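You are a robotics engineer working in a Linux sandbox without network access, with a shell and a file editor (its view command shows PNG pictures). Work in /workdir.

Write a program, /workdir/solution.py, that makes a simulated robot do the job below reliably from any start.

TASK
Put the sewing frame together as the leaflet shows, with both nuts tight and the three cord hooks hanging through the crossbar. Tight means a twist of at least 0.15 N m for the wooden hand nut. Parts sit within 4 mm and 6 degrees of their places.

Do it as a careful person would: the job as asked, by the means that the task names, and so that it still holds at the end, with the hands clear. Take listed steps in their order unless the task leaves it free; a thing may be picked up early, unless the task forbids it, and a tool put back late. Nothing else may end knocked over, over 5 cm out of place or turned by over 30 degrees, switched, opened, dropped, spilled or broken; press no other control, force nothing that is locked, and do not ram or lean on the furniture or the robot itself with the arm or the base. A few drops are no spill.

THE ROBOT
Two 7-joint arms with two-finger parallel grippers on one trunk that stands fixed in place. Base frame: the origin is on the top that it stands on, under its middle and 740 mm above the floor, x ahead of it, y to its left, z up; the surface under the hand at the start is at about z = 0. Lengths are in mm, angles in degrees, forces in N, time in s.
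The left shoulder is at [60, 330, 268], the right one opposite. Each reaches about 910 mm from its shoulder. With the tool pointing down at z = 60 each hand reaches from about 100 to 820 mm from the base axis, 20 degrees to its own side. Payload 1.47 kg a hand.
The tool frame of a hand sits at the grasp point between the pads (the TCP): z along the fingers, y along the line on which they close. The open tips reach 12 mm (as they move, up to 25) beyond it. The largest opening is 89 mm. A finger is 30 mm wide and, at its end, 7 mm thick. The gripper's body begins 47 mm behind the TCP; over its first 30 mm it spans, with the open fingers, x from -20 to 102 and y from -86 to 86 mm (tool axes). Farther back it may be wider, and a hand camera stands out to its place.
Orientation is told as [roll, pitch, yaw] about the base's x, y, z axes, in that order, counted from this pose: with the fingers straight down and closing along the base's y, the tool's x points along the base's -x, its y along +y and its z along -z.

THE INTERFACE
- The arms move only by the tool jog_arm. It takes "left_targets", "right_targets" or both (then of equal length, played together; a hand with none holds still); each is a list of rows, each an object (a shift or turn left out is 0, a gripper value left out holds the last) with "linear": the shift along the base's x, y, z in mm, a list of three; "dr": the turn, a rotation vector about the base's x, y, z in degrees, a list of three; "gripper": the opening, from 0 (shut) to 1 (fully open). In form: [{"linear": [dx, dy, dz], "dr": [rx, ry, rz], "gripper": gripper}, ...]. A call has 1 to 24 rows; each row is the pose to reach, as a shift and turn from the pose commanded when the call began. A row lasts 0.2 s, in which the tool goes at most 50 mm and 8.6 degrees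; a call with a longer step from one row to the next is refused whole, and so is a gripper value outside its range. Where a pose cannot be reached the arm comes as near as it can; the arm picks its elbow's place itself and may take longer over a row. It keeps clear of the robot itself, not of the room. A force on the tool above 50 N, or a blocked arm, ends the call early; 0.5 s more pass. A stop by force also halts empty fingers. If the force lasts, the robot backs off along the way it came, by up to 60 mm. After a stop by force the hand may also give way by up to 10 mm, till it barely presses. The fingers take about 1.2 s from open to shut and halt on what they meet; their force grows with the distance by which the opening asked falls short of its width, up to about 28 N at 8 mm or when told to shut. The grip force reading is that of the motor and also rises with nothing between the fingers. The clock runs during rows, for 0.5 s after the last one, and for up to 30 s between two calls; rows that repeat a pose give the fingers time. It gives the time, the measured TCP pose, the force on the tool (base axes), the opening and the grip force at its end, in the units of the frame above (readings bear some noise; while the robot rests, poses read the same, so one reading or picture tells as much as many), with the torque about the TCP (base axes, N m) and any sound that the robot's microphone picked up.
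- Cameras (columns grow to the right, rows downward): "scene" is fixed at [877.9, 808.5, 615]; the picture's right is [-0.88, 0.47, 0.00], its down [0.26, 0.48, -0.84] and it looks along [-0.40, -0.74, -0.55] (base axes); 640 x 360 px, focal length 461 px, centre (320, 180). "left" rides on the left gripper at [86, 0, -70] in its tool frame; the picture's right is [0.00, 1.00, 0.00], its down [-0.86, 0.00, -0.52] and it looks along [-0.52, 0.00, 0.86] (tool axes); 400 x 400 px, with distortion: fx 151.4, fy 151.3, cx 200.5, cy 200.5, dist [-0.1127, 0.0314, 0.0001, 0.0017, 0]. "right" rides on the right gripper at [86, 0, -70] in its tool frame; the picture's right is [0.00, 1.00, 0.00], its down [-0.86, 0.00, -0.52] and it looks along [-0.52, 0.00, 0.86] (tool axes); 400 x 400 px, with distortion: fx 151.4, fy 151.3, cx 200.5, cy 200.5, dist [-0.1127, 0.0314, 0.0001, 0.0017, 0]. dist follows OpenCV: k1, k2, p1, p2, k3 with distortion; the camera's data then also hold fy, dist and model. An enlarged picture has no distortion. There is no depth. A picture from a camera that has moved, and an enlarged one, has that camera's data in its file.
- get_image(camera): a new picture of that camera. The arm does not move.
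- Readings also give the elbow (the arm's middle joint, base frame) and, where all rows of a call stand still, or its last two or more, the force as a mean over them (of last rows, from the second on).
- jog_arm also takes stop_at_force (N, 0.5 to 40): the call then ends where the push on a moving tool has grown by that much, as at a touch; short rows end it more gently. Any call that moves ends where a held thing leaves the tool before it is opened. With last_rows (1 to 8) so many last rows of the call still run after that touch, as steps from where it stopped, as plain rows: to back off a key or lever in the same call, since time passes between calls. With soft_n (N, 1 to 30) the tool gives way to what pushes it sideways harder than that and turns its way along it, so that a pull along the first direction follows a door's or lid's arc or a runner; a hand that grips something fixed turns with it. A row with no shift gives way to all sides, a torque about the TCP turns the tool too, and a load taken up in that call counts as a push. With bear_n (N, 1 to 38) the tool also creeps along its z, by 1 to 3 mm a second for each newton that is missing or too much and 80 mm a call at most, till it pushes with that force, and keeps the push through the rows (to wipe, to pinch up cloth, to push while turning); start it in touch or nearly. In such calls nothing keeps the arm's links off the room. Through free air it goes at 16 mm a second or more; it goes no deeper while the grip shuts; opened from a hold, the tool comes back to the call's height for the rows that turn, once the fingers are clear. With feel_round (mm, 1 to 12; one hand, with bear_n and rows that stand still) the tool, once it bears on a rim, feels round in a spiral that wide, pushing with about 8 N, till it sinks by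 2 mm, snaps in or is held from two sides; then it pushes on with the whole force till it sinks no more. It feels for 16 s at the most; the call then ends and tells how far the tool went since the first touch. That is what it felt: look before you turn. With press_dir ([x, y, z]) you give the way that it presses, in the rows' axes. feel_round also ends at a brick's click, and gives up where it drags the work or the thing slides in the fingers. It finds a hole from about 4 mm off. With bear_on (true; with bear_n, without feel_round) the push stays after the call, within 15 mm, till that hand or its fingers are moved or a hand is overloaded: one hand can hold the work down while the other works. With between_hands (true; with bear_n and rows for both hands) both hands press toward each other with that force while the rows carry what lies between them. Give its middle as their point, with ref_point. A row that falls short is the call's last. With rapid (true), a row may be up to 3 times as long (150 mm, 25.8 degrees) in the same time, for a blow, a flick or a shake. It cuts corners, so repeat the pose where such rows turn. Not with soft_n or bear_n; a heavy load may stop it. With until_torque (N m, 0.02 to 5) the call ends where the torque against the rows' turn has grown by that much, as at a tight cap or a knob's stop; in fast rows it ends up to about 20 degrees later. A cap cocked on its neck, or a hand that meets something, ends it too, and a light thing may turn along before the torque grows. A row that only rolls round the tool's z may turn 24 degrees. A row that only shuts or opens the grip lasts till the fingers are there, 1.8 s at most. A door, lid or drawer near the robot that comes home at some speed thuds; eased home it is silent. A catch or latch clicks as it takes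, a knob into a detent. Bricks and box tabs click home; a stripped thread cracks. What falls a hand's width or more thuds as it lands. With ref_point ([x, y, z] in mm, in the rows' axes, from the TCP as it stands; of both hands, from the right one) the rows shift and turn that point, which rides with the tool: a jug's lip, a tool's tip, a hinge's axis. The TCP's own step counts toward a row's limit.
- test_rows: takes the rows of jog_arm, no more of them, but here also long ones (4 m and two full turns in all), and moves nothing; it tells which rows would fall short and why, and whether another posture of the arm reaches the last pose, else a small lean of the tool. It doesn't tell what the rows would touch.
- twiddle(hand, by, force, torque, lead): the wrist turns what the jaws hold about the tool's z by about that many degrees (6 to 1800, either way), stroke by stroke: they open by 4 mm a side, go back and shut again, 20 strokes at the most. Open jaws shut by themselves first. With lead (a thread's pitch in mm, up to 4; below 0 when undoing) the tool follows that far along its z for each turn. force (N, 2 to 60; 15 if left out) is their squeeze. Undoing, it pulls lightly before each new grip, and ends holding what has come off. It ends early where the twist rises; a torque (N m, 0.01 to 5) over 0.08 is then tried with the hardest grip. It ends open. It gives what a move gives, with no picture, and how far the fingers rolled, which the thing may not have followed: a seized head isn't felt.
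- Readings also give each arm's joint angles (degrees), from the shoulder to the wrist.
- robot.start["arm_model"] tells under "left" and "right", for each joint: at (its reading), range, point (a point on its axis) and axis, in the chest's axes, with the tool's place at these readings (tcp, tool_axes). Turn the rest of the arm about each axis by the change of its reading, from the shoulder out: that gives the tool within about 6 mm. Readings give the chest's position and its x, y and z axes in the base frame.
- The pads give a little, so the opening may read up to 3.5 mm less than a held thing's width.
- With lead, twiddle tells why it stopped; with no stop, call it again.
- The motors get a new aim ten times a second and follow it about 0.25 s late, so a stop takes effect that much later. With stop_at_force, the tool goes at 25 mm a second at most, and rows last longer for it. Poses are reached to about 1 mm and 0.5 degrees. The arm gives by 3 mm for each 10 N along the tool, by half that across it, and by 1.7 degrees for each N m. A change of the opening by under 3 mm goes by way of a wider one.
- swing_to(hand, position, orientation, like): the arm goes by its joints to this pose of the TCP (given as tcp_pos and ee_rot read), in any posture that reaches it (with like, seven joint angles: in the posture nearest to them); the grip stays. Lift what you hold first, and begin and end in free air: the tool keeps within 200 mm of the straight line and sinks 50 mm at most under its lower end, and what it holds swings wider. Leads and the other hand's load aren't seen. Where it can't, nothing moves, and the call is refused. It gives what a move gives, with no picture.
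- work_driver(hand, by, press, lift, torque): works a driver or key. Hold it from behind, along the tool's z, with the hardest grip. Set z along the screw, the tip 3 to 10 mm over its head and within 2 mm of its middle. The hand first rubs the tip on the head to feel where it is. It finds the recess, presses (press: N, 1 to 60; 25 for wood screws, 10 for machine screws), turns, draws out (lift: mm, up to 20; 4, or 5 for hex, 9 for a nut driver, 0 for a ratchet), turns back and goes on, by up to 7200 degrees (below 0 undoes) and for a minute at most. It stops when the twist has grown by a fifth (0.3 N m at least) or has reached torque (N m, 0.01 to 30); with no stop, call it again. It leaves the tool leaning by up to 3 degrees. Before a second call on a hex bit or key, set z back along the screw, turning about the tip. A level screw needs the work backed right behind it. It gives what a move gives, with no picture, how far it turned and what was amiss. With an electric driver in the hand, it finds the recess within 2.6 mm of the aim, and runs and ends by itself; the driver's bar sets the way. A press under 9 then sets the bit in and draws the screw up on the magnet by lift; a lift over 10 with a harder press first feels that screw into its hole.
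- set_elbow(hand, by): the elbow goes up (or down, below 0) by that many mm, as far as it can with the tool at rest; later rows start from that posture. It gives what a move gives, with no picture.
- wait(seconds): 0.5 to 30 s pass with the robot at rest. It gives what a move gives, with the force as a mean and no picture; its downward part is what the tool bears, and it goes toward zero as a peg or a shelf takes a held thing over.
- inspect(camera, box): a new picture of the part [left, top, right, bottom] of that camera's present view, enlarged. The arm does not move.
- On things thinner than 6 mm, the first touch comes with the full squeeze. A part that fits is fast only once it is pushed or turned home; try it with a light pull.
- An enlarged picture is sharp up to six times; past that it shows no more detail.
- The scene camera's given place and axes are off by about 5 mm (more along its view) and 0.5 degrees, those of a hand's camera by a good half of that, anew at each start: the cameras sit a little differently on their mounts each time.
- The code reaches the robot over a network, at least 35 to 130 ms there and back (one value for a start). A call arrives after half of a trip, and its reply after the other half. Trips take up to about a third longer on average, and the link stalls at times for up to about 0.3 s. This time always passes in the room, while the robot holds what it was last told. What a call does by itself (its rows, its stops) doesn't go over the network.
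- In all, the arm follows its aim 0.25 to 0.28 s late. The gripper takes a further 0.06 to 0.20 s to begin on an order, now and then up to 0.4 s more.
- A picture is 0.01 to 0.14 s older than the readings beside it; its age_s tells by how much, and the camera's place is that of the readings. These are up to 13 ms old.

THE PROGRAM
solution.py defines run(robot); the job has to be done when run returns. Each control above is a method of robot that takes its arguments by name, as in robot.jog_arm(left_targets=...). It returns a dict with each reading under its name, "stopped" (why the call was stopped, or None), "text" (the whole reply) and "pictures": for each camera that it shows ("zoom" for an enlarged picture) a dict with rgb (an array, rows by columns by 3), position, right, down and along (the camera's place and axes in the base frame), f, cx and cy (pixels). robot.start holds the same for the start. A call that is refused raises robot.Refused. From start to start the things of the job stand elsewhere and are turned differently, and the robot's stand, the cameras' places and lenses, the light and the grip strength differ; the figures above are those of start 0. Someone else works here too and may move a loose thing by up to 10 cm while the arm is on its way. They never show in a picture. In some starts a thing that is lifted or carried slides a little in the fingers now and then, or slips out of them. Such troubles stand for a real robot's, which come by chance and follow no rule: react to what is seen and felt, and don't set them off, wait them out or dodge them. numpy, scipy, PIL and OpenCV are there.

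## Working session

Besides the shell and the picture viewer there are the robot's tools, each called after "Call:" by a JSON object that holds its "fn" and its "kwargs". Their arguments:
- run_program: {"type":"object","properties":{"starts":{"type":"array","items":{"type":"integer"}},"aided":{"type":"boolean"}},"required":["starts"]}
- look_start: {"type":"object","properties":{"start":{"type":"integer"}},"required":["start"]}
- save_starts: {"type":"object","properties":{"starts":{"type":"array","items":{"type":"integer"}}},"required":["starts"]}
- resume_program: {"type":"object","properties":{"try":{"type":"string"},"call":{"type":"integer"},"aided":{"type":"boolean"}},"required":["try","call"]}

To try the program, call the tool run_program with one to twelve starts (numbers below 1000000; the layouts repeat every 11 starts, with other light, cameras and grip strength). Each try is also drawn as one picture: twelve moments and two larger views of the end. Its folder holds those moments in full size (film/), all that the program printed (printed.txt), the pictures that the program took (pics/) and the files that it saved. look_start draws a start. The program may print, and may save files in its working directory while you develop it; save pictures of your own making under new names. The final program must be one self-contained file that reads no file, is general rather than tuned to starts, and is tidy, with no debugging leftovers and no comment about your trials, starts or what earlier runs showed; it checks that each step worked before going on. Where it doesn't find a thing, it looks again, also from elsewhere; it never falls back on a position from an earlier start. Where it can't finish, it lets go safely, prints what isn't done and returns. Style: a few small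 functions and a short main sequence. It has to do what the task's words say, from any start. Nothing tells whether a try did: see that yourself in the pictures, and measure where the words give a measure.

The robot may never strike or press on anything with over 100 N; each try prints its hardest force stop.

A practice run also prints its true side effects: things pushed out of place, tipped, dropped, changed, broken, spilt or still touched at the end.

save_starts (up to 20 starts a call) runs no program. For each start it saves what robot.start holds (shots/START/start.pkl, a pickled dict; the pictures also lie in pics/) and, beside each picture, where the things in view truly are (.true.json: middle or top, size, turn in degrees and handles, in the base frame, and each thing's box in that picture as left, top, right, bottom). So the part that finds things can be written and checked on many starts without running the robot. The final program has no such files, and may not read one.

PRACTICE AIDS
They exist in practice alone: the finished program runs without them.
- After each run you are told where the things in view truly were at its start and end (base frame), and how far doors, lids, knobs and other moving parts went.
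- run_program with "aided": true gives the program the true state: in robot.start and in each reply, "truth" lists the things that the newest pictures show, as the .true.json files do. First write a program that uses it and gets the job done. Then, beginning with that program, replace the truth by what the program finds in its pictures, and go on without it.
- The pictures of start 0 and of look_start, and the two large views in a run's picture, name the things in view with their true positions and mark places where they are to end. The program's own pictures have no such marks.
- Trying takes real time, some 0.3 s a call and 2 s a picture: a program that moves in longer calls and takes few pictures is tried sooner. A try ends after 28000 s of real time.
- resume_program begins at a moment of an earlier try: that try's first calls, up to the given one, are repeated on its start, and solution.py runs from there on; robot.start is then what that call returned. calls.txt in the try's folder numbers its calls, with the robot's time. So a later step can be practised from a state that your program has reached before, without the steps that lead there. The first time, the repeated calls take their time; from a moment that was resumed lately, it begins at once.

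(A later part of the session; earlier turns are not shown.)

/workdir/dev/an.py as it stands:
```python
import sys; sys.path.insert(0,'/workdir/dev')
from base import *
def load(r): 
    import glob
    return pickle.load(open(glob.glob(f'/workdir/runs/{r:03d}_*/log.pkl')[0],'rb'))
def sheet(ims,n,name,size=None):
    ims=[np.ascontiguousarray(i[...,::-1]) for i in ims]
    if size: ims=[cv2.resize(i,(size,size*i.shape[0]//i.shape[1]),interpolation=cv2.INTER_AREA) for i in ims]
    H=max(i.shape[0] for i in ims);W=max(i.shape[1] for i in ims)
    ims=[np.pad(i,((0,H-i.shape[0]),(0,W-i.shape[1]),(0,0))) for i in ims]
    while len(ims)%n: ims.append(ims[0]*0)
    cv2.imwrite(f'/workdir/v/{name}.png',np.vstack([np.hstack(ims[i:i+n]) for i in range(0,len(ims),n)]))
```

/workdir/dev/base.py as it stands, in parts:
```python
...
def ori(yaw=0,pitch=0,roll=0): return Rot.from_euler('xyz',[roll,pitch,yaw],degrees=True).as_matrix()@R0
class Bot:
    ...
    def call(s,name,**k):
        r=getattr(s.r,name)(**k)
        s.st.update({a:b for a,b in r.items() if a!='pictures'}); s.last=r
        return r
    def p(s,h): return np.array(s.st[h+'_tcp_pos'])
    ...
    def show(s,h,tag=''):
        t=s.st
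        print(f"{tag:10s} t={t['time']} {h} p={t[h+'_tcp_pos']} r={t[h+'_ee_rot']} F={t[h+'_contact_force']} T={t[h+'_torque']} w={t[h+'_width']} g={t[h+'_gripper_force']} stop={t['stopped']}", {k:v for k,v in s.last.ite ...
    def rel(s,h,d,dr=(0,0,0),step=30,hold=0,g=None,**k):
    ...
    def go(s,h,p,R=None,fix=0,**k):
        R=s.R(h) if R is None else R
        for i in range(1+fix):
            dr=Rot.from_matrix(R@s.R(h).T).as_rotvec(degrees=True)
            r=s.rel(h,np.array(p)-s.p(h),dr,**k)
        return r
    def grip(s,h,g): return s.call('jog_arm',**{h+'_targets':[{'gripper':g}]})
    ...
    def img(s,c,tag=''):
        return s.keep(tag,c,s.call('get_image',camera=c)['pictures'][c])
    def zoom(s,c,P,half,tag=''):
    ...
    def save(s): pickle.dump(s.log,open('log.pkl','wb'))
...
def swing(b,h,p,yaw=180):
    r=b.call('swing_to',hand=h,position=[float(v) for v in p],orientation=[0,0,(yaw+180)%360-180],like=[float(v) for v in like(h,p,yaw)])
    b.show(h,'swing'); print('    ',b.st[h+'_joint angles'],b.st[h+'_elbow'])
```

```bash
cd /workdir; grep -v -E '^(right|chest|left)' runs/005_start0/printed.txt | cut -c1-260 | head -48; cd dev; python3 -c "
from an import *
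L=load(5)
sheet([e['pic']['rgb'][:,120:520] if e['hand']=='scene' else e['pic']['rgb'] for e in L],5,'a',360)"
```

```text
swing      t=5.9 right p=[400.0, -300.0, 359.9] r=[0.1, 0.0, -179.9] F=[-0.3, 0.4, 0.2] T=[-0.02, 0.01, 0.03] w=88.7 g=0.0 stop=None {}
     [4.5, -26.1, 0.4, 120.3, 0.1, 85.8, 4.8] [-23.7, -335.4, 553.1]
swing      t=9.5 left p=[399.9, 330.1, 360.0] r=[0.0, -0.1, -179.8] F=[0.0, 1.2, -0.1] T=[-0.02, -0.01, 0.0] w=88.8 g=0.2 stop=None {}
     [0.0, -26.3, -0.1, 120.4, 0.0, 86.0, 0.2] [-23.5, 330.5, 556.1]
go [ 0.2 -1.1  0.6 -0.  -0.2 -0.2]
rel hold 0 [-0.05 -0.71  0.36 -0.   -0.3  -0.2 ] 13.8
rel hold 0 [ 0.12 -0.59  0.19 -0.   -0.3  -0.2 ] 14.6
rel hold 0 [-0.01  0.02 -0.79 -0.   -0.2  -0.2 ] 15.3
rel hold 3 [ 0.28  0.06 -0.84 -0.   -0.3  -0.2 ] 16.7
rel hold 3 [-0.87 -1.72 -0.16 -0.   -0.3  -0.2 ] 18.1
rel hold 3 [ 0.13 -1.16 -1.46 -0.   -0.3  -0.2 ] 19.4
rel hold 8 [ 0.36 -0.21 -0.99 -0.   -0.3  -0.2 ] 21.8
rel hold 8 [ 0.66  0.18 -1.   -0.   -0.3  -0.2 ] 24.2
rel hold 8 [-0.56 -0.39 -1.24 -0.   -0.3  -0.2 ] 26.5
fix 0 [-0.93  0.36 -0.16 -0.2   0.4  -0.2 ] 27.5
fix 1 [ 0.27 -0.34  0.94  0.   -0.3   0.3 ] 28.5
fix 2 [ 0.27 -0.24  1.04  0.3   0.2  -0.2 ] 29.4
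fix 3 [ 0.47 -0.14  0.04 -0.4  -0.    0.3 ] 30.4
fix 0 [-0.57  0.42 -0.91  0.3   0.2  -0.2 ] 31.4
fix 1 [ 0.03 -0.18  0.09 -0.   -0.3  -0.2 ] 32.3
fix 2 [ 0.03  0.02 -0.01 -0.4  -0.    0.3 ] 33.3
fix 3 [ 0.13 -0.18 -0.01  0.3   0.2  -0.2 ] 34.3
fix 0 [-0.12 -0.47 -0.04  0.   -0.2   0.2 ] 35.2
fix 1 [ 0.48  1.03 -0.24  0.2  -0.    0.  ] 36.2
fix 2 [ 0.48  0.13  0.06 -0.3   0.2  -0.1 ] 37.1
fix 3 [ 0.38  0.13  0.06  0.2  -0.   -0.1 ] 38.1
swing [ 0.4  -0.05  0.12  0.2  -0.1  -0.1 ] 38.9
  down [-0.7   0.35 -0.78  0.2  -0.   -0.1 ] 40.5
  down [ 0.4   0.05 -0.28  0.2  -0.   -0.1 ] 42.0
swing [-0.48 -0.02  0.37  0.2  -0.   -0.1 ] 42.8
  down [ 0.12  0.28  0.07  0.2  -0.   -0.1 ] 44.4
  down [-0.18  0.18  0.57  0.2  -0.   -0.1 ] 46.0
swing [ 0.14  0.26 -0.49  0.2  -0.   -0.1 ] 46.8
  down [ 0.54  0.06 -0.39  0.2  -0.   -0.1 ] 48.3
  down [ 0.44 -0.24 -0.79  0.2  -0.   -0.1 ] 49.9
swing [-0.3   0.02 -0.33  0.2  -0.    0.  ] 50.7
  down [-0.5  -0.08  0.87  0.2  -0.   -0.1 ] 52.3
  down [-1.1  -0.08 -0.93  0.2  -0.   -0.1 ] 53.9
  down saf [-0.7   0.12 -0.83  0.2  -0.   -0.1 ] 54.7
  down saf [-0.    0.72 -0.53  0.2  -0.    0.  ] 55.5
  down saf [ 0.2   0.42 -0.43  0.2  -0.1  -0.1 ] 56.2
  down saf [-0.3   0.62 -0.23  0.2  -0.   -0.1 ] 57.0
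above      t=61.5 left p=[537.6, 371.8, 59.4] r=[0.0, 0.1, 89.7] F=[-0.3, 0.4, 0.7] T=[-0.01, 0.02, 0.02] w=35.2 g=0.0 stop=None {}
at         t=63.0 left p=[538.3, 371.3, 47.7] r=[0.1, 0.1, 89.7] F=[0.2, 0.4, 0.1] T=[0.01, 0.06, 0.01] w=35.2 g=0.2 stop=None {}
grip       t=64.4 left p=[538.4, 371.8, 47.8] r=[0.1, 0.1, 89.7] F=[-0.2, 0.2, -0.3] T=[0.02, -0.03, 0.05] w=12.1 g=27.8 stop=None {}
time: 64.4
lift       t=65.6 left p=[536.3, 372.8, 118.9] r=[0.1, 0.1, 89.7] F=[0.1, 0.4, -0.1] T=[0.01, -0.02, 0.0] w=12.1 g=27.6 stop=None {}
hover      t=73.5 left p=[432.9, 126.2, 86.1] r=[0.1, 0.1, 90.1] F=[-0.6, -1.0, -0.7] T=[0.02, -0.01, 0.0] w=12.1 g=27.8 stop=None {}
```

View /workdir/v/a.png

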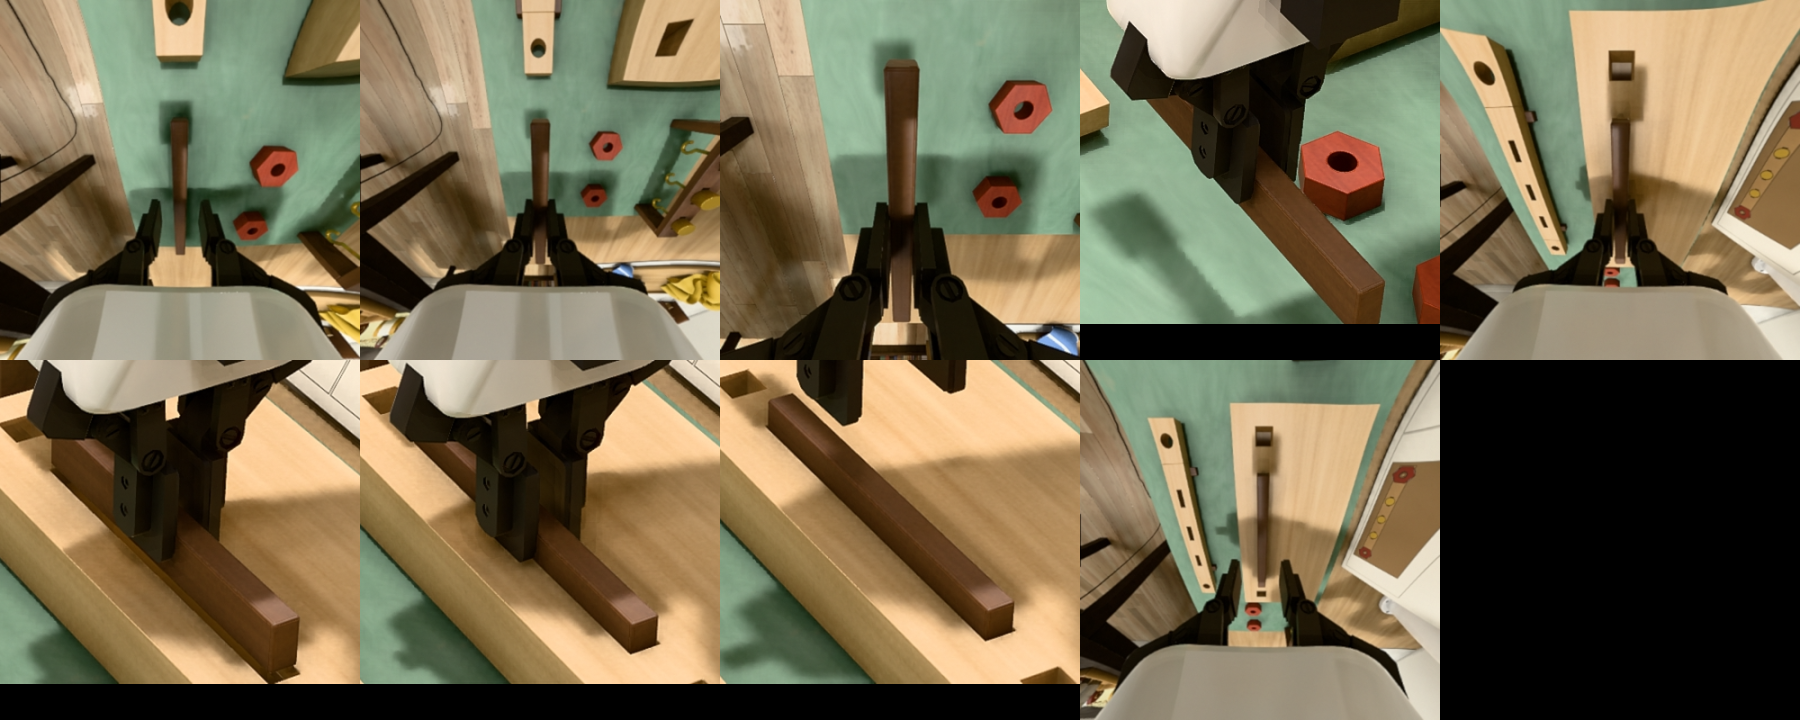

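```bash
cd /workdir; cat > dev/e4.py <<'EOF'
def run(robot):
    b=Bot(robot); L,Rr='left','right'
    b.go(L,b.p(L)+[0,0,80]); b.go(Rr,b.p(Rr)+[0,0,80])
    swing(b,Rr,[400,-300,360]); swing(b,L,[400,330,360])
    def true(h):
        q=b.call('get_image',camera=h)['pictures'][h]
        M=np.array([q['right'],q['down'],q['along']]); R=M.T@np.array([[0,1,0],[-.8563,0,-.5165],[-.5165,0,.8563]])
        return q['position']-R@[86.2,0,-70],R
    p0,Q0=true(L)
    for d,dr in([[.25,0,0],[0,0,0]],[[-.25,0,0],[0,0,0]],[[0,0,0],[0,.12,0]],[[0,0,0],[0,-.12,0]]):
        for i in range(9):
            b.rel(L,d,dr); p,Q=true(L); print(d,dr,p-p0,Rot.from_matrix(Q@Q0.T).as_rotvec(degrees=True),b.st['left_joint angles'])
    def at(h,P,R=None):
        b.go(h,P,R)
        off=true(h)[0]-b.p(h)
        for i in range(5):
            e=np.array(P)-off-b.p(h)
            if np.hypot(*e[:2])<.35: break
            b.rel(h,e)
        b.show(h,'at'); print('     err',e,'off',off)
    def down(h,d,f=4,step=2):
        b.rel(h,[0,0,-d],step=step,stop_at_force=f); b.st['stopped']=bool(b.st['stopped']); b.show(h,'down')
    def pics(h,P,half=45):
        b.zoom(h,P,half,'z'); b.zoom('scene',P,half*.7,'s')
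    X,Y=397.7,127.3
    R=ori(180)
    for h,y0,y1 in((Rr,Y-285,Y-112),(L,Y-205,Y+112)):
        b.go(h,[X-10,y0,300],R,g=.4); at(h,[X-10,y0,215],R); b.rel(h,[0,0,-10]); b.grip(h,0); b.show(h,'grip')
        b.rel(h,[0,0,20],step=4); b.rel(h,[0,0,40]); b.show(h,'lift'); pics(h,b.p(h)+[0,0,-175],30)
        b.go(h,[X+35,y1,265],R); at(h,[X+35,y1,241],R); pics(h,[X+35,y1,60],30)
        down(h,35); pics(h,[X+35,y1,60],30)
        down(h,10,10,1)
        b.grip(h,.4); b.rel(h,[0,0,90])
        b.go(h,[400,330 if h==L else -300,340])
    for h,y0,y1 in((Rr,Y-285,Y-112),(L,Y-205,Y+112)):
        b.go(h,[X+115,y0,320],R,g=.65); at(h,[X+115,y0,50],R); down(h,20); b.rel(h,[0,0,2]); b.grip(h,0); b.show(h,'grip')
        dz=b.p(h)[2]-12
        b.go(h,[X+115,y0,300]); b.go(h,[X+35,y1,300]); at(h,[X+35,y1,242+dz],R); pics(h,[X+35,y1,240])
        down(h,30); pics(h,[X+35,y1,220]); down(h,30)
        b.grip(h,.65); b.rel(h,[0,0,90]); pics(h,[X+35,y1,200])
        b.go(h,[400,330 if h==L else -300,340])
    h=L; R=ori(90)
    b.go(h,[X+140,Y,330],R,g=.55); at(h,[X+140,Y,60],R); b.rel(h,[0,0,-16]); b.grip(h,0); b.show(h,'grip')
    dz=b.p(h)[2]-20
    b.go(h,[X+140,Y,300]); b.go(h,[X+35,Y,300]); at(h,[X+35,Y,242+dz],R); b.img(h,'bar'); b.zoom('scene',[X+35,Y,230],90)
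    down(h,25); down(h,25); b.zoom('scene',[X+35,Y,230],90)
    b.grip(h,.55); b.rel(h,[0,0,90]); b.zoom('scene',[X+35,Y,230],90)
    b.save()
    R=ori(180)
    for y0,y1 in((Y+205,Y+112),):
        b.go(h,[X+55,y0,330],R,g=.65); at(h,[X+55,y0,50],R); b.rel(h,[0,0,-13]); b.grip(h,0); b.show(h,'grip')
        dz=b.p(h)[2]-12
        b.go(h,[X+55,y0,300]); b.go(h,[X+35,y1,300]); at(h,[X+35,y1,242+dz],R); pics(h,[X+35,y1,240])
        down(h,20); pics(h,[X+35,y1,240])
        for k in range(3):
            b.call('twiddle',hand=h,by=[360,1800,1800][k],lead=3,torque=.25); b.show(h,'tw'); print('\n'.join(l for l in b.last['text'].split('\n') if not l.startswith(('left_','right_','chest')))); print({k:v for k,v in b.last.items() if not k.startswith(('left_','right_','chest','text'))})
            pics(h,[X+35,y1,230]); b.save()
    b.save()
EOF
cat dev/base.py dev/e4.py > solution.py
```

```text
(no output)
```

Call:
{"fn": "run_program", "kwargs": {"starts": [0]}}

```text
start 0: the program ran to its end; ended at 237 s after 244 calls; force stops 0; side effects: sewing post1 on the floor; picture: runs/006_start0/film.png
truly, at the start (base frame, mm): upright middle [388.0, -158.0, 121.0], turned 90.0 degrees; upright middle [388.0, -78.0, 121.0], turned 90.0 degrees; collar middle [513.0, -158.0, 18.0], turned 90.0 degrees; collar middle [513.0, -78.0, 18.0], turned 90.0 degrees; crossbar middle [538.0, 127.0, 27.0], turned 90.0 degrees; cord hook middle [353.0, 327.0, 57.0], turned 90.0 degrees; cord hook middle [353.0, 372.0, 57.0], turned 90.0 degrees; cord hook middle [353.0, 417.0, 57.0], turned 90.0 degrees; fence strip middle [538.0, 372.0, 23.0], turned 90.0 degrees; wooden hand nut middle [453.0, 332.0, 20.0], turned 90.0 degrees; wooden hand nut middle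 [453.0, 412.0, 20.0], turned 90.0 degrees; frame bed middle [398.0, 127.0, 30.0], turned 90.0 degrees; green work board middle [448.0, 127.0, 38.0], turned 90.0 degrees; leaflet middle [180.0, 4.0, 133.0], turned 90.0 degrees
truly, at the end (base frame, mm): upright middle [433.0, 17.0, 125.0], turned 90.0 degrees; upright middle [772.0, 230.0, -727.0], turned 75.0 degrees; collar middle [432.0, 18.0, 189.0], turned 91.0 degrees; collar middle [431.0, 239.0, 54.0], turned 90.0 degrees; crossbar middle [434.0, 129.0, 186.0], turned 90.0 degrees; cord hook middle [353.0, 327.0, 57.0], turned 90.0 degrees; cord hook middle [353.0, 372.0, 57.0], turned 90.0 degrees; cord hook middle [353.0, 417.0, 57.0], turned 90.0 degrees; fence strip middle [538.0, 372.0, 23.0], turned 90.0 degrees; wooden hand nut middle [432.0, 240.0, 183.0], turned -80.0 degrees; wooden hand nut middle [453.0, 412.0, 20.0], turned 90.0 degrees; frame bed middle [398.0, 127.0, 30.0], turned 90.0 degrees; green work board middle [448.0, 127.0, 38.0], turned 90.0 degrees; leaflet middle [180.0, 4.0, 133.0], turned 90.0 degrees
125.7, 61.2] r=[0.0, -0.1, 90.1] F=[-0.1, 0.2, 0.3] T=[0.0, -0.02, -0.01] w=48.8 g=0.0 stop=None {}
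     err [-0.9  -1.35 -0.69] off [-1.1   1.05 -0.51]
grip       t=173.6 left p=[539.5, 126.2, 45.0] r=[0.0, -0.1, 90.1] F=[-0.5, -0.2, -0.4] T=[0.02, -0.02, 0.01] w=25.9 g=28.2 stop=None {}
at         t=179.9 left p=[433.0, 126.7, 268.1] r=[0.0, -0.2, 90.1] F=[-0.3, 0.2, -1.2] T=[-0.01, -0.03, 0.01] w=25.9 g=27.9 stop=None {}
     err [ 0.17  0.27 -1.38] off [-0.47  0.33  0.28]
down       t=183.2 left p=[432.9, 127.4, 243.4] r=[0.0, -0.1, 90.1] F=[-0.1, 0.1, -0.8] T=[-0.03, -0.03, 0.0] w=25.9 g=27.9 stop=False {}
down       t=186.3 left p=[432.6, 127.2, 219.3] r=[0.0, -0.2, 90.1] F=[-0.5, 0.2, -0.6] T=[0.02, 0.04, 0.01] w=25.9 g=28.0 stop=False {}
at         t=197.0 left p=[453.4, 331.5, 49.7] r=[-0.2, 0.0, 179.9] F=[0.9, -0.1, 0.6] T=[0.01, -0.01, -0.01] w=57.8 g=0.1 stop=None {}
     err [0.06 0.28 0.35] off [-0.76  0.52 -0.05]
grip       t=199.1 left p=[453.5, 330.3, 38.3] r=[0.0, 0.4, 179.9] F=[1.1, -0.6, 0.7] T=[-0.03, 0.02, 0.0] w=33.8 g=27.8 stop=None {}
at         t=207.9 left p=[433.7, 239.2, 267.8] r=[-0.2, 0.0, 179.9] F=[0.1, -0.3, 0.2] T=[-0.02, 0.01, 0.0] w=33.8 g=28.0 stop=None {}
     err [-0.34 -0.39  0.57] off [-0.56  0.29  0.03]
down       t=210.5 left p=[432.3, 239.0, 247.8] r=[-0.2, 0.0, 179.9] F=[0.3, 0.4, 0.0] T=[0.02, 0.0, -0.03] w=33.8 g=27.8 stop=False {}
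tw         t=232.5 left p=[432.3, 239.2, 242.1] r=[-0.1, -0.1, -170.3] F=[0.4, 0.2, -0.7] T=[-0.01, -0.01, -0.03] w=0.0 g=21.3 stop=the grip shut on nothing {}
time: 232.5
fingers rolled: 170.0
strokes: 2
stopped: the grip shut on nothing
{'stopped': 'the grip shut on nothing', 'time': 232.5, 'fingers rolled': 170.0, 'strokes': 2, 'pictures': {}}
tw         t=234.7 left p=[432.3, 239.2, 242.1] r=[-0.1, -0.1, -170.3] F=[-0.2, 0.1, 0.0] T=[-0.01, 0.02, 0.01] w=0.0 g=21.1 stop=the jaws are shut, and hold nothing {}
time: 234.7
fingers rolled: 0.0
strokes: 0
stopped: the jaws are shut, and hold nothing
{'stopped': 'the jaws are shut, and hold nothing', 'time': 234.7, 'fingers rolled': 0.0, 'strokes': 0, 'pictures': {}}
tw         t=236.8 left p=[432.3, 239.2, 242.1] r=[-0.1, -0.1, -170.3] F=[0.0, 0.7, -0.4] T=[0.03, 0.02, 0.0] w=0.0 g=21.5 stop=the jaws are shut, and hold nothing {}
time: 236.8
fingers rolled: 0.0
strokes: 0
stopped: the jaws are shut, and hold nothing
{'stopped': 'the jaws are shut, and hold nothing', 'time': 236.8, 'fingers rolled': 0.0, 'strokes': 0, 'pictures': {}}
```

```bash
cd /workdir; cut -c1-170 runs/006_start0/printed.txt | sed -n 5,100p; cd dev; python3 -c "
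from an import *
L=load(6)
sheet([e['pic']['rgb'][:,140:500] if e['hand']=='scene' else e['pic']['rgb'] for e in L],8,'a',250)"
```

```text
[0.25, 0, 0] [0, 0, 0] [ 0.06  0.14 -0.15] [-0.01  0.03 -0.03] [0.2, -26.3, -0.1, 120.4, 0.0, 86.0, 0.1]
[0.25, 0, 0] [0, 0, 0] [ 0.06  0.13 -0.05] [-0.01  0.03 -0.03] [0.2, -26.3, -0.1, 120.4, 0.0, 86.0, 0.1]
[0.25, 0, 0] [0, 0, 0] [ 1.05 -0.16 -0.05] [-0.02  0.04 -0.04] [0.2, -26.1, -0.1, 120.3, 0.0, 86.0, 0.2]
[0.25, 0, 0] [0, 0, 0] [ 1.34  0.53 -0.22] [-0.01  0.05 -0.03] [0.2, -26.1, -0.1, 120.2, 0.0, 85.9, 0.1]
[0.25, 0, 0] [0, 0, 0] [ 1.44  0.51 -0.13] [-0.01  0.05 -0.01] [0.1, -26.0, -0.2, 120.2, 0.0, 85.9, 0.1]
[0.25, 0, 0] [0, 0, 0] [ 0.92 -0.44 -0.11] [-0.01  0.06 -0.05] [0.2, -26.1, -0.1, 120.3, 0.0, 85.9, 0.2]
[0.25, 0, 0] [0, 0, 0] [ 1.68 -0.86 -1.46] [-0.01  0.09 -0.04] [0.2, -26.0, 0.0, 120.4, 0.0, 85.8, 0.3]
[0.25, 0, 0] [0, 0, 0] [ 2.53  0.21 -0.03] [-0.02  0.05 -0.02] [0.2, -25.9, -0.1, 120.1, 0.0, 85.9, 0.1]
[0.25, 0, 0] [0, 0, 0] [ 2.51  0.12 -0.11] [-0.01  0.06 -0.02] [0.2, -25.9, -0.1, 120.1, 0.0, 85.9, 0.2]
[-0.25, 0, 0] [0, 0, 0] [ 1.24  0.51 -0.32] [-0.01  0.05 -0.01] [0.1, -26.1, -0.2, 120.3, 0.0, 85.9, 0.1]
[-0.25, 0, 0] [0, 0, 0] [ 1.03 -0.47 -0.13] [-0.02  0.05 -0.03] [0.2, -26.2, -0.1, 120.4, 0.0, 85.9, 0.2]
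[-0.25, 0, 0] [0, 0, 0] [0.45 1.02 0.55] [-0.02  0.04 -0.03] [0.1, -26.2, -0.2, 120.2, -0.1, 86.1, 0.0]
[-0.25, 0, 0] [0, 0, 0] [-0.06 -0.04  0.38] [-0.01  0.05 -0.04] [0.2, -26.3, -0.1, 120.3, 0.0, 86.1, 0.2]
[-0.25, 0, 0] [0, 0, 0] [-0.05  0.03  0.48] [-0.01  0.05 -0.03] [0.2, -26.3, -0.1, 120.3, 0.0, 86.1, 0.1]
[-0.25, 0, 0] [0, 0, 0] [-0.05  0.03  0.48] [-0.01  0.05 -0.03] [0.2, -26.3, -0.1, 120.3, 0.0, 86.1, 0.1]
[-0.25, 0, 0] [0, 0, 0] [-0.05  0.03  0.48] [-0.01  0.05 -0.03] [0.2, -26.3, -0.1, 120.3, 0.0, 86.1, 0.1]
[-0.25, 0, 0] [0, 0, 0] [-0.05  0.03  0.48] [-0.01  0.05 -0.03] [0.2, -26.3, -0.1, 120.3, 0.0, 86.1, 0.1]
[-0.25, 0, 0] [0, 0, 0] [-0.05  0.03  0.48] [-0.01  0.05 -0.03] [0.2, -26.3, -0.1, 120.3, 0.0, 86.1, 0.1]
[0, 0, 0] [0, 0.12, 0] [-0.46 -1.04 -0.52] [ 0.01  0.05 -0.03] [0.2, -26.4, 0.0, 120.6, 0.0, 86.0, 0.3]
[0, 0, 0] [0, 0.12, 0] [-0.06  0.02 -0.53] [-0.    0.05 -0.01] [0.2, -26.3, -0.1, 120.5, 0.0, 85.9, 0.1]
[0, 0, 0] [0, 0.12, 0] [-0.07 -0.07 -0.53] [ 0.    0.05 -0.02] [0.2, -26.3, -0.1, 120.5, 0.0, 85.9, 0.1]
[0, 0, 0] [0, 0.12, 0] [-0.09 -0.18  0.43] [ 0.23  0.48 -0.02] [0.2, -25.9, 0.0, 119.9, -0.2, 86.5, 0.3]
[0, 0, 0] [0, 0.12, 0] [-0.01 -0.18  0.36] [ 0.23  0.5  -0.02] [0.2, -25.9, 0.0, 119.9, -0.2, 86.5, 0.3]
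[0, 0, 0] [0, 0.12, 0] [-0.01 -0.17  0.36] [ 0.23  0.5  -0.03] [0.2, -25.9, 0.0, 119.9, -0.2, 86.5, 0.3]
[0, 0, 0] [0, 0.12, 0] [ 0.   -0.18  0.36] [ 0.23  0.5  -0.02] [0.2, -25.9, 0.0, 119.9, -0.2, 86.5, 0.3]
[0, 0, 0] [0, 0.12, 0] [0.03 0.11 0.38] [-0.22  0.72 -0.04] [0.2, -25.7, -0.2, 119.7, 0.1, 86.8, 0.0]
[0, 0, 0] [0, 0.12, 0] [ 0.16 -0.01  0.43] [ 0.03  1.2  -0.03] [0.2, -25.3, -0.1, 119.3, 0.0, 87.2, 0.2]
[0, 0, 0] [0, -0.12, 0] [0.77 1.07 0.5 ] [ 0.01  1.19 -0.03] [0.1, -25.2, -0.2, 119.2, -0.1, 87.2, 0.0]
[0, 0, 0] [0, -0.12, 0] [0.24 0.06 0.58] [-0.17  0.71 -0.04] [0.2, -25.5, -0.1, 119.6, 0.1, 86.9, 0.1]
[0, 0, 0] [0, -0.12, 0] [ 0.01  0.25 -0.68] [-0.19  0.74 -0.05] [0.2, -25.7, -0.2, 119.9, 0.1, 86.6, 0.0]
[0, 0, 0] [0, -0.12, 0] [ 0.03  0.15 -0.41] [-0.19  0.72 -0.05] [0.2, -25.7, -0.2, 119.9, 0.1, 86.6, 0.0]
[0, 0, 0] [0, -0.12, 0] [ 0.21 -0.18 -0.68] [ 0.23  0.48 -0.02] [0.2, -25.9, 0.0, 120.1, -0.2, 86.3, 0.3]
[0, 0, 0] [0, -0.12, 0] [ 0.1  -0.16 -0.67] [ 0.23  0.49 -0.03] [0.2, -25.9, 0.0, 120.1, -0.2, 86.3, 0.3]
[0, 0, 0] [0, -0.12, 0] [-0.09  0.15 -0.49] [-0.02  0.07 -0.05] [0.2, -26.3, -0.1, 120.4, 0.0, 86.0, 0.1]
[0, 0, 0] [0, -0.12, 0] [-0.04  0.14 -0.35] [-0.02  0.03 -0.04] [0.2, -26.3, -0.1, 120.5, 0.0, 85.9, 0.1]
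[0, 0, 0] [0, -0.12, 0] [-0.12  1.45  0.72] [ 0.01  0.01 -0.02] [0.1, -26.4, -0.3, 120.4, -0.1, 86.1, 0.0]
at         t=46.4 right p=[389.1, -157.2, 216.6] r=[0.0, 0.0, 179.9] F=[-0.3, 0.1, -0.5] T=[0.01, 0.0, -0.02] w=35.1 g=0.0 stop=None {}
     err [-0.38 -0.31  0.37] off [-1.22 -0.09 -0.77]
grip       t=48.7 right p=[389.3, -157.2, 206.3] r=[0.0, -0.1, 179.9] F=[0.3, -0.1, 0.1] T=[0.02, 0.0, -0.01] w=11.9 g=28.0 stop=None {}
lift       t=51.3 right p=[387.7, -159.5, 266.7] r=[0.0, -0.1, 179.8] F=[0.1, -0.5, -1.3] T=[-0.02, 0.07, -0.02] w=11.9 g=27.9 stop=None {}
at         t=55.8 right p=[433.7, 15.1, 241.2] r=[-0.1, 0.0, -179.8] F=[0.2, 0.5, 0.0] T=[0.0, -0.01, 0.0] w=11.9 g=27.7 stop=None {}
     err [0.11 0.24 0.71] off [-1.11 -0.04 -0.91]
down       t=57.5 right p=[434.4, 16.3, 236.4] r=[0.2, -0.1, -179.8] F=[0.0, 0.2, -0.5] T=[-0.02, -0.01, -0.03] w=11.9 g=27.6 stop=True {}
down       t=60.2 right p=[433.9, 15.8, 226.9] r=[0.0, 0.1, -179.8] F=[-0.5, -0.1, -0.4] T=[-0.09, -0.01, 0.02] w=11.9 g=27.4 stop=False {}
at         t=73.7 left p=[386.8, -78.7, 215.2] r=[0.0, -0.1, 179.8] F=[-0.9, -0.1, 0.2] T=[0.02, 0.0, 0.02] w=35.7 g=0.0 stop=None {}
     err [-0.79  1.29 -0.26] off [-0.41  0.91 -0.54]
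grip       t=75.8 left p=[388.2, -78.4, 205.7] r=[0.0, -0.1, 179.7] F=[-0.1, -0.9, -0.2] T=[0.02, 0.02, 0.03] w=12.1 g=27.8 stop=None {}
lift       t=78.3 left p=[387.0, -79.3, 265.4] r=[0.1, -0.1, 179.7] F=[0.4, -0.4, -0.1] T=[0.0, -0.02, -0.01] w=11.6 g=28.4 stop=None {}
at         t=83.5 left p=[433.4, 239.0, 240.8] r=[0.1, 0.1, -179.8] F=[-0.4, 0.6, -1.1] T=[0.0, 0.0, 0.0] w=11.6 g=27.8 stop=None {}
     err [ 0.1  -0.26  0.33] off [-0.8   0.56 -0.13]
down       t=85.1 left p=[434.0, 238.7, 237.8] r=[0.2, 0.1, -179.9] F=[0.0, -0.7, 0.3] T=[-0.01, -0.02, -0.02] w=11.6 g=28.1 stop=True {}
down       t=87.4 left p=[434.5, 238.0, 237.8] r=[0.0, 0.0, -179.8] F=[0.9, 0.1, 1.6] T=[0.05, 0.01, 0.0] w=11.6 g=28.0 stop=True {}
at         t=97.2 right p=[514.5, -157.9, 50.8] r=[0.0, 0.0, 179.7] F=[0.7, 0.0, -0.2] T=[-0.02, 0.0, -0.01] w=57.5 g=0.1 stop=None {}
     err [-0.25  0.22  0.32] off [-1.55 -0.02 -1.12]
down       t=100.0 right p=[516.4, -156.5, 33.4] r=[0.0, 0.0, 179.7] F=[-0.5, -0.1, 0.2] T=[0.0, -0.04, 0.01] w=57.5 g=0.3 stop=True {}
grip       t=102.1 right p=[516.0, -155.8, 36.5] r=[0.0, 0.0, 179.7] F=[-1.0, -1.1, 2.0] T=[0.0, 0.03, 0.01] w=35.8 g=27.1 stop=None {}
at         t=111.3 right p=[434.2, 15.7, 267.6] r=[0.1, -0.1, -179.8] F=[0.1, -0.1, -0.4] T=[-0.03, 0.0, -0.01] w=35.8 g=27.8 stop=None {}
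     err [ 0.65 -0.78  0.72] off [-1.15 -0.12 -0.42]
down       t=115.0 right p=[434.4, 15.9, 237.8] r=[0.1, -0.1, -179.8] F=[0.1, -0.6, 0.3] T=[0.0, 0.04, 0.0] w=35.8 g=27.0 stop=False {}
down       t=118.7 right p=[434.0, 15.1, 207.9] r=[0.1, -0.2, -179.8] F=[0.3, -0.5, -0.1] T=[-0.02, 0.02, -0.01] w=35.8 g=28.1 stop=False {}
at         t=135.6 left p=[513.4, -77.8, 49.2] r=[0.0, 0.0, -179.8] F=[-0.1, -1.5, -1.2] T=[0.0, -0.02, 0.02] w=57.6 g=0.0 stop=None {}
     err [0.7  1.12 0.5 ] off [-0.3   0.58  0.1 ]
down       t=138.1 left p=[514.8, -78.2, 33.6] r=[0.0, 0.0, -179.8] F=[0.4, -0.2, 0.8] T=[0.02, 0.01, 0.01] w=57.6 g=0.1 stop=True {}
grip       t=140.2 left p=[514.3, -77.6, 36.4] r=[0.0, 0.0, 179.8] F=[-1.0, 0.8, 2.9] T=[0.05, 0.05, -0.02] w=36.3 g=28.1 stop=None {}
at         t=150.3 left p=[433.0, 238.1, 266.7] r=[0.0, 0.0, 179.9] F=[-0.9, 0.5, 0.2] T=[0.02, -0.01, -0.01] w=36.3 g=27.9 stop=None {}
     err [ 0.44 -0.63  1.68] off [-0.74  0.53  0.12]
down       t=154.0 left p=[432.1, 239.0, 237.1] r=[0.0, 0.0, 179.9] F=[-0.4, -0.1, -0.1] T=[0.0, 0.02, 0.02] w=36.3 g=28.1 stop=False {}
down       t=157.7 left p=[432.3, 239.0, 207.0] r=[0.0, 0.0, 179.9] F=[-0.2, 0.4, 0.4] T=[-0.02, 0.01, -0.01] w=36.3 g=27.9 stop=False {}
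at         t=171.5 left p=[538.5, 125.7, 61.2] r=[0.0, -0.1, 90.1] F=[-0.1, 0.2, 0.3] T=[0.0, -0.02, -0.01] w=48.8 g=0.0 stop=None {}
     err [-0.9  -1.35 -0.69] off [-1.1   1.05 -0.51]
grip       t=173.6 left p=[539.5, 126.2, 45.0] r=[0.0, -0.1, 90.1] F=[-0.5, -0.2, -0.4] T=[0.02, -0.02, 0.01] w=25.9 g=28.2 stop=None {}
at         t=179.9 left p=[433.0, 126.7, 268.1] r=[0.0, -0.2, 90.1] F=[-0.3, 0.2, -1.2] T=[-0.01, -0.03, 0.01] w=25.9 g=27.9 stop=None {}
     err [ 0.17  0.27 -1.38] off [-0.47  0.33  0.28]
down       t=183.2 left p=[432.9, 127.4, 243.4] r=[0.0, -0.1, 90.1] F=[-0.1, 0.1, -0.8] T=[-0.03, -0.03, 0.0] w=25.9 g=27.9 stop=False {}
down       t=186.3 left p=[432.6, 127.2, 219.3] r=[0.0, -0.2, 90.1] F=[-0.5, 0.2, -0.6] T=[0.02, 0.04, 0.01] w=25.9 g=28.0 stop=False {}
at         t=197.0 left p=[453.4, 331.5, 49.7] r=[-0.2, 0.0, 179.9] F=[0.9, -0.1, 0.6] T=[0.01, -0.01, -0.01] w=57.8 g=0.1 stop=None {}
     err [0.06 0.28 0.35] off [-0.76  0.52 -0.05]
grip       t=199.1 left p=[453.5, 330.3, 38.3] r=[0.0, 0.4, 179.9] F=[1.1, -0.6, 0.7] T=[-0.03, 0.02, 0.0] w=33.8 g=27.8 stop=None {}
at         t=207.9 left p=[433.7, 239.2, 267.8] r=[-0.2, 0.0, 179.9] F=[0.1, -0.3, 0.2] T=[-0.02, 0.01, 0.0] w=33.8 g=28.0 stop=None {}
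     err [-0.34 -0.39  0.57] off [-0.56  0.29  0.03]
down       t=210.5 left p=[432.3, 239.0, 247.8] r=[-0.2, 0.0, 179.9] F=[0.3, 0.4, 0.0] T=[0.02, 0.0, -0.03] w=33.8 g=27.8 stop=False {}
tw         t=232.5 left p=[432.3, 239.2, 242.1] r=[-0.1, -0.1, -170.3] F=[0.4, 0.2, -0.7] T=[-0.01, -0.01, -0.03] w=0.0 g=21.3 stop=the grip shut on nothing {}
time: 232.5
fingers rolled: 170.0
strokes: 2
stopped: the grip shut on nothing
{'stopped': 'the grip shut on nothing', 'time': 232.5, 'fingers rolled': 170.0, 'strokes': 2, 'pictures': {}}
tw         t=234.7 left p=[432.3, 239.2, 242.1] r=[-0.1, -0.1, -170.3] F=[-0.2, 0.1, 0.0] T=[-0.01, 0.02, 0.01] w=0.0 g=21.1 stop=the jaws are shut, and hold nothing {}
time: 234.7
fingers rolled: 0.0
strokes: 0
stopped: the jaws are shut, and hold nothing
{'stopped': 'the jaws are shut, and hold nothing', 'time': 234.7, 'fingers rolled': 0.0, 'strokes': 0, 'pictures': {}}
tw         t=236.8 left p=[432.3, 239.2, 242.1] r=[-0.1, -0.1, -170.3] F=[0.0, 0.7, -0.4] T=[0.03, 0.02, 0.0] w=0.0 g=21.5 stop=the jaws are shut, and hold nothing {}
time: 236.8
fingers rolled: 0.0
```

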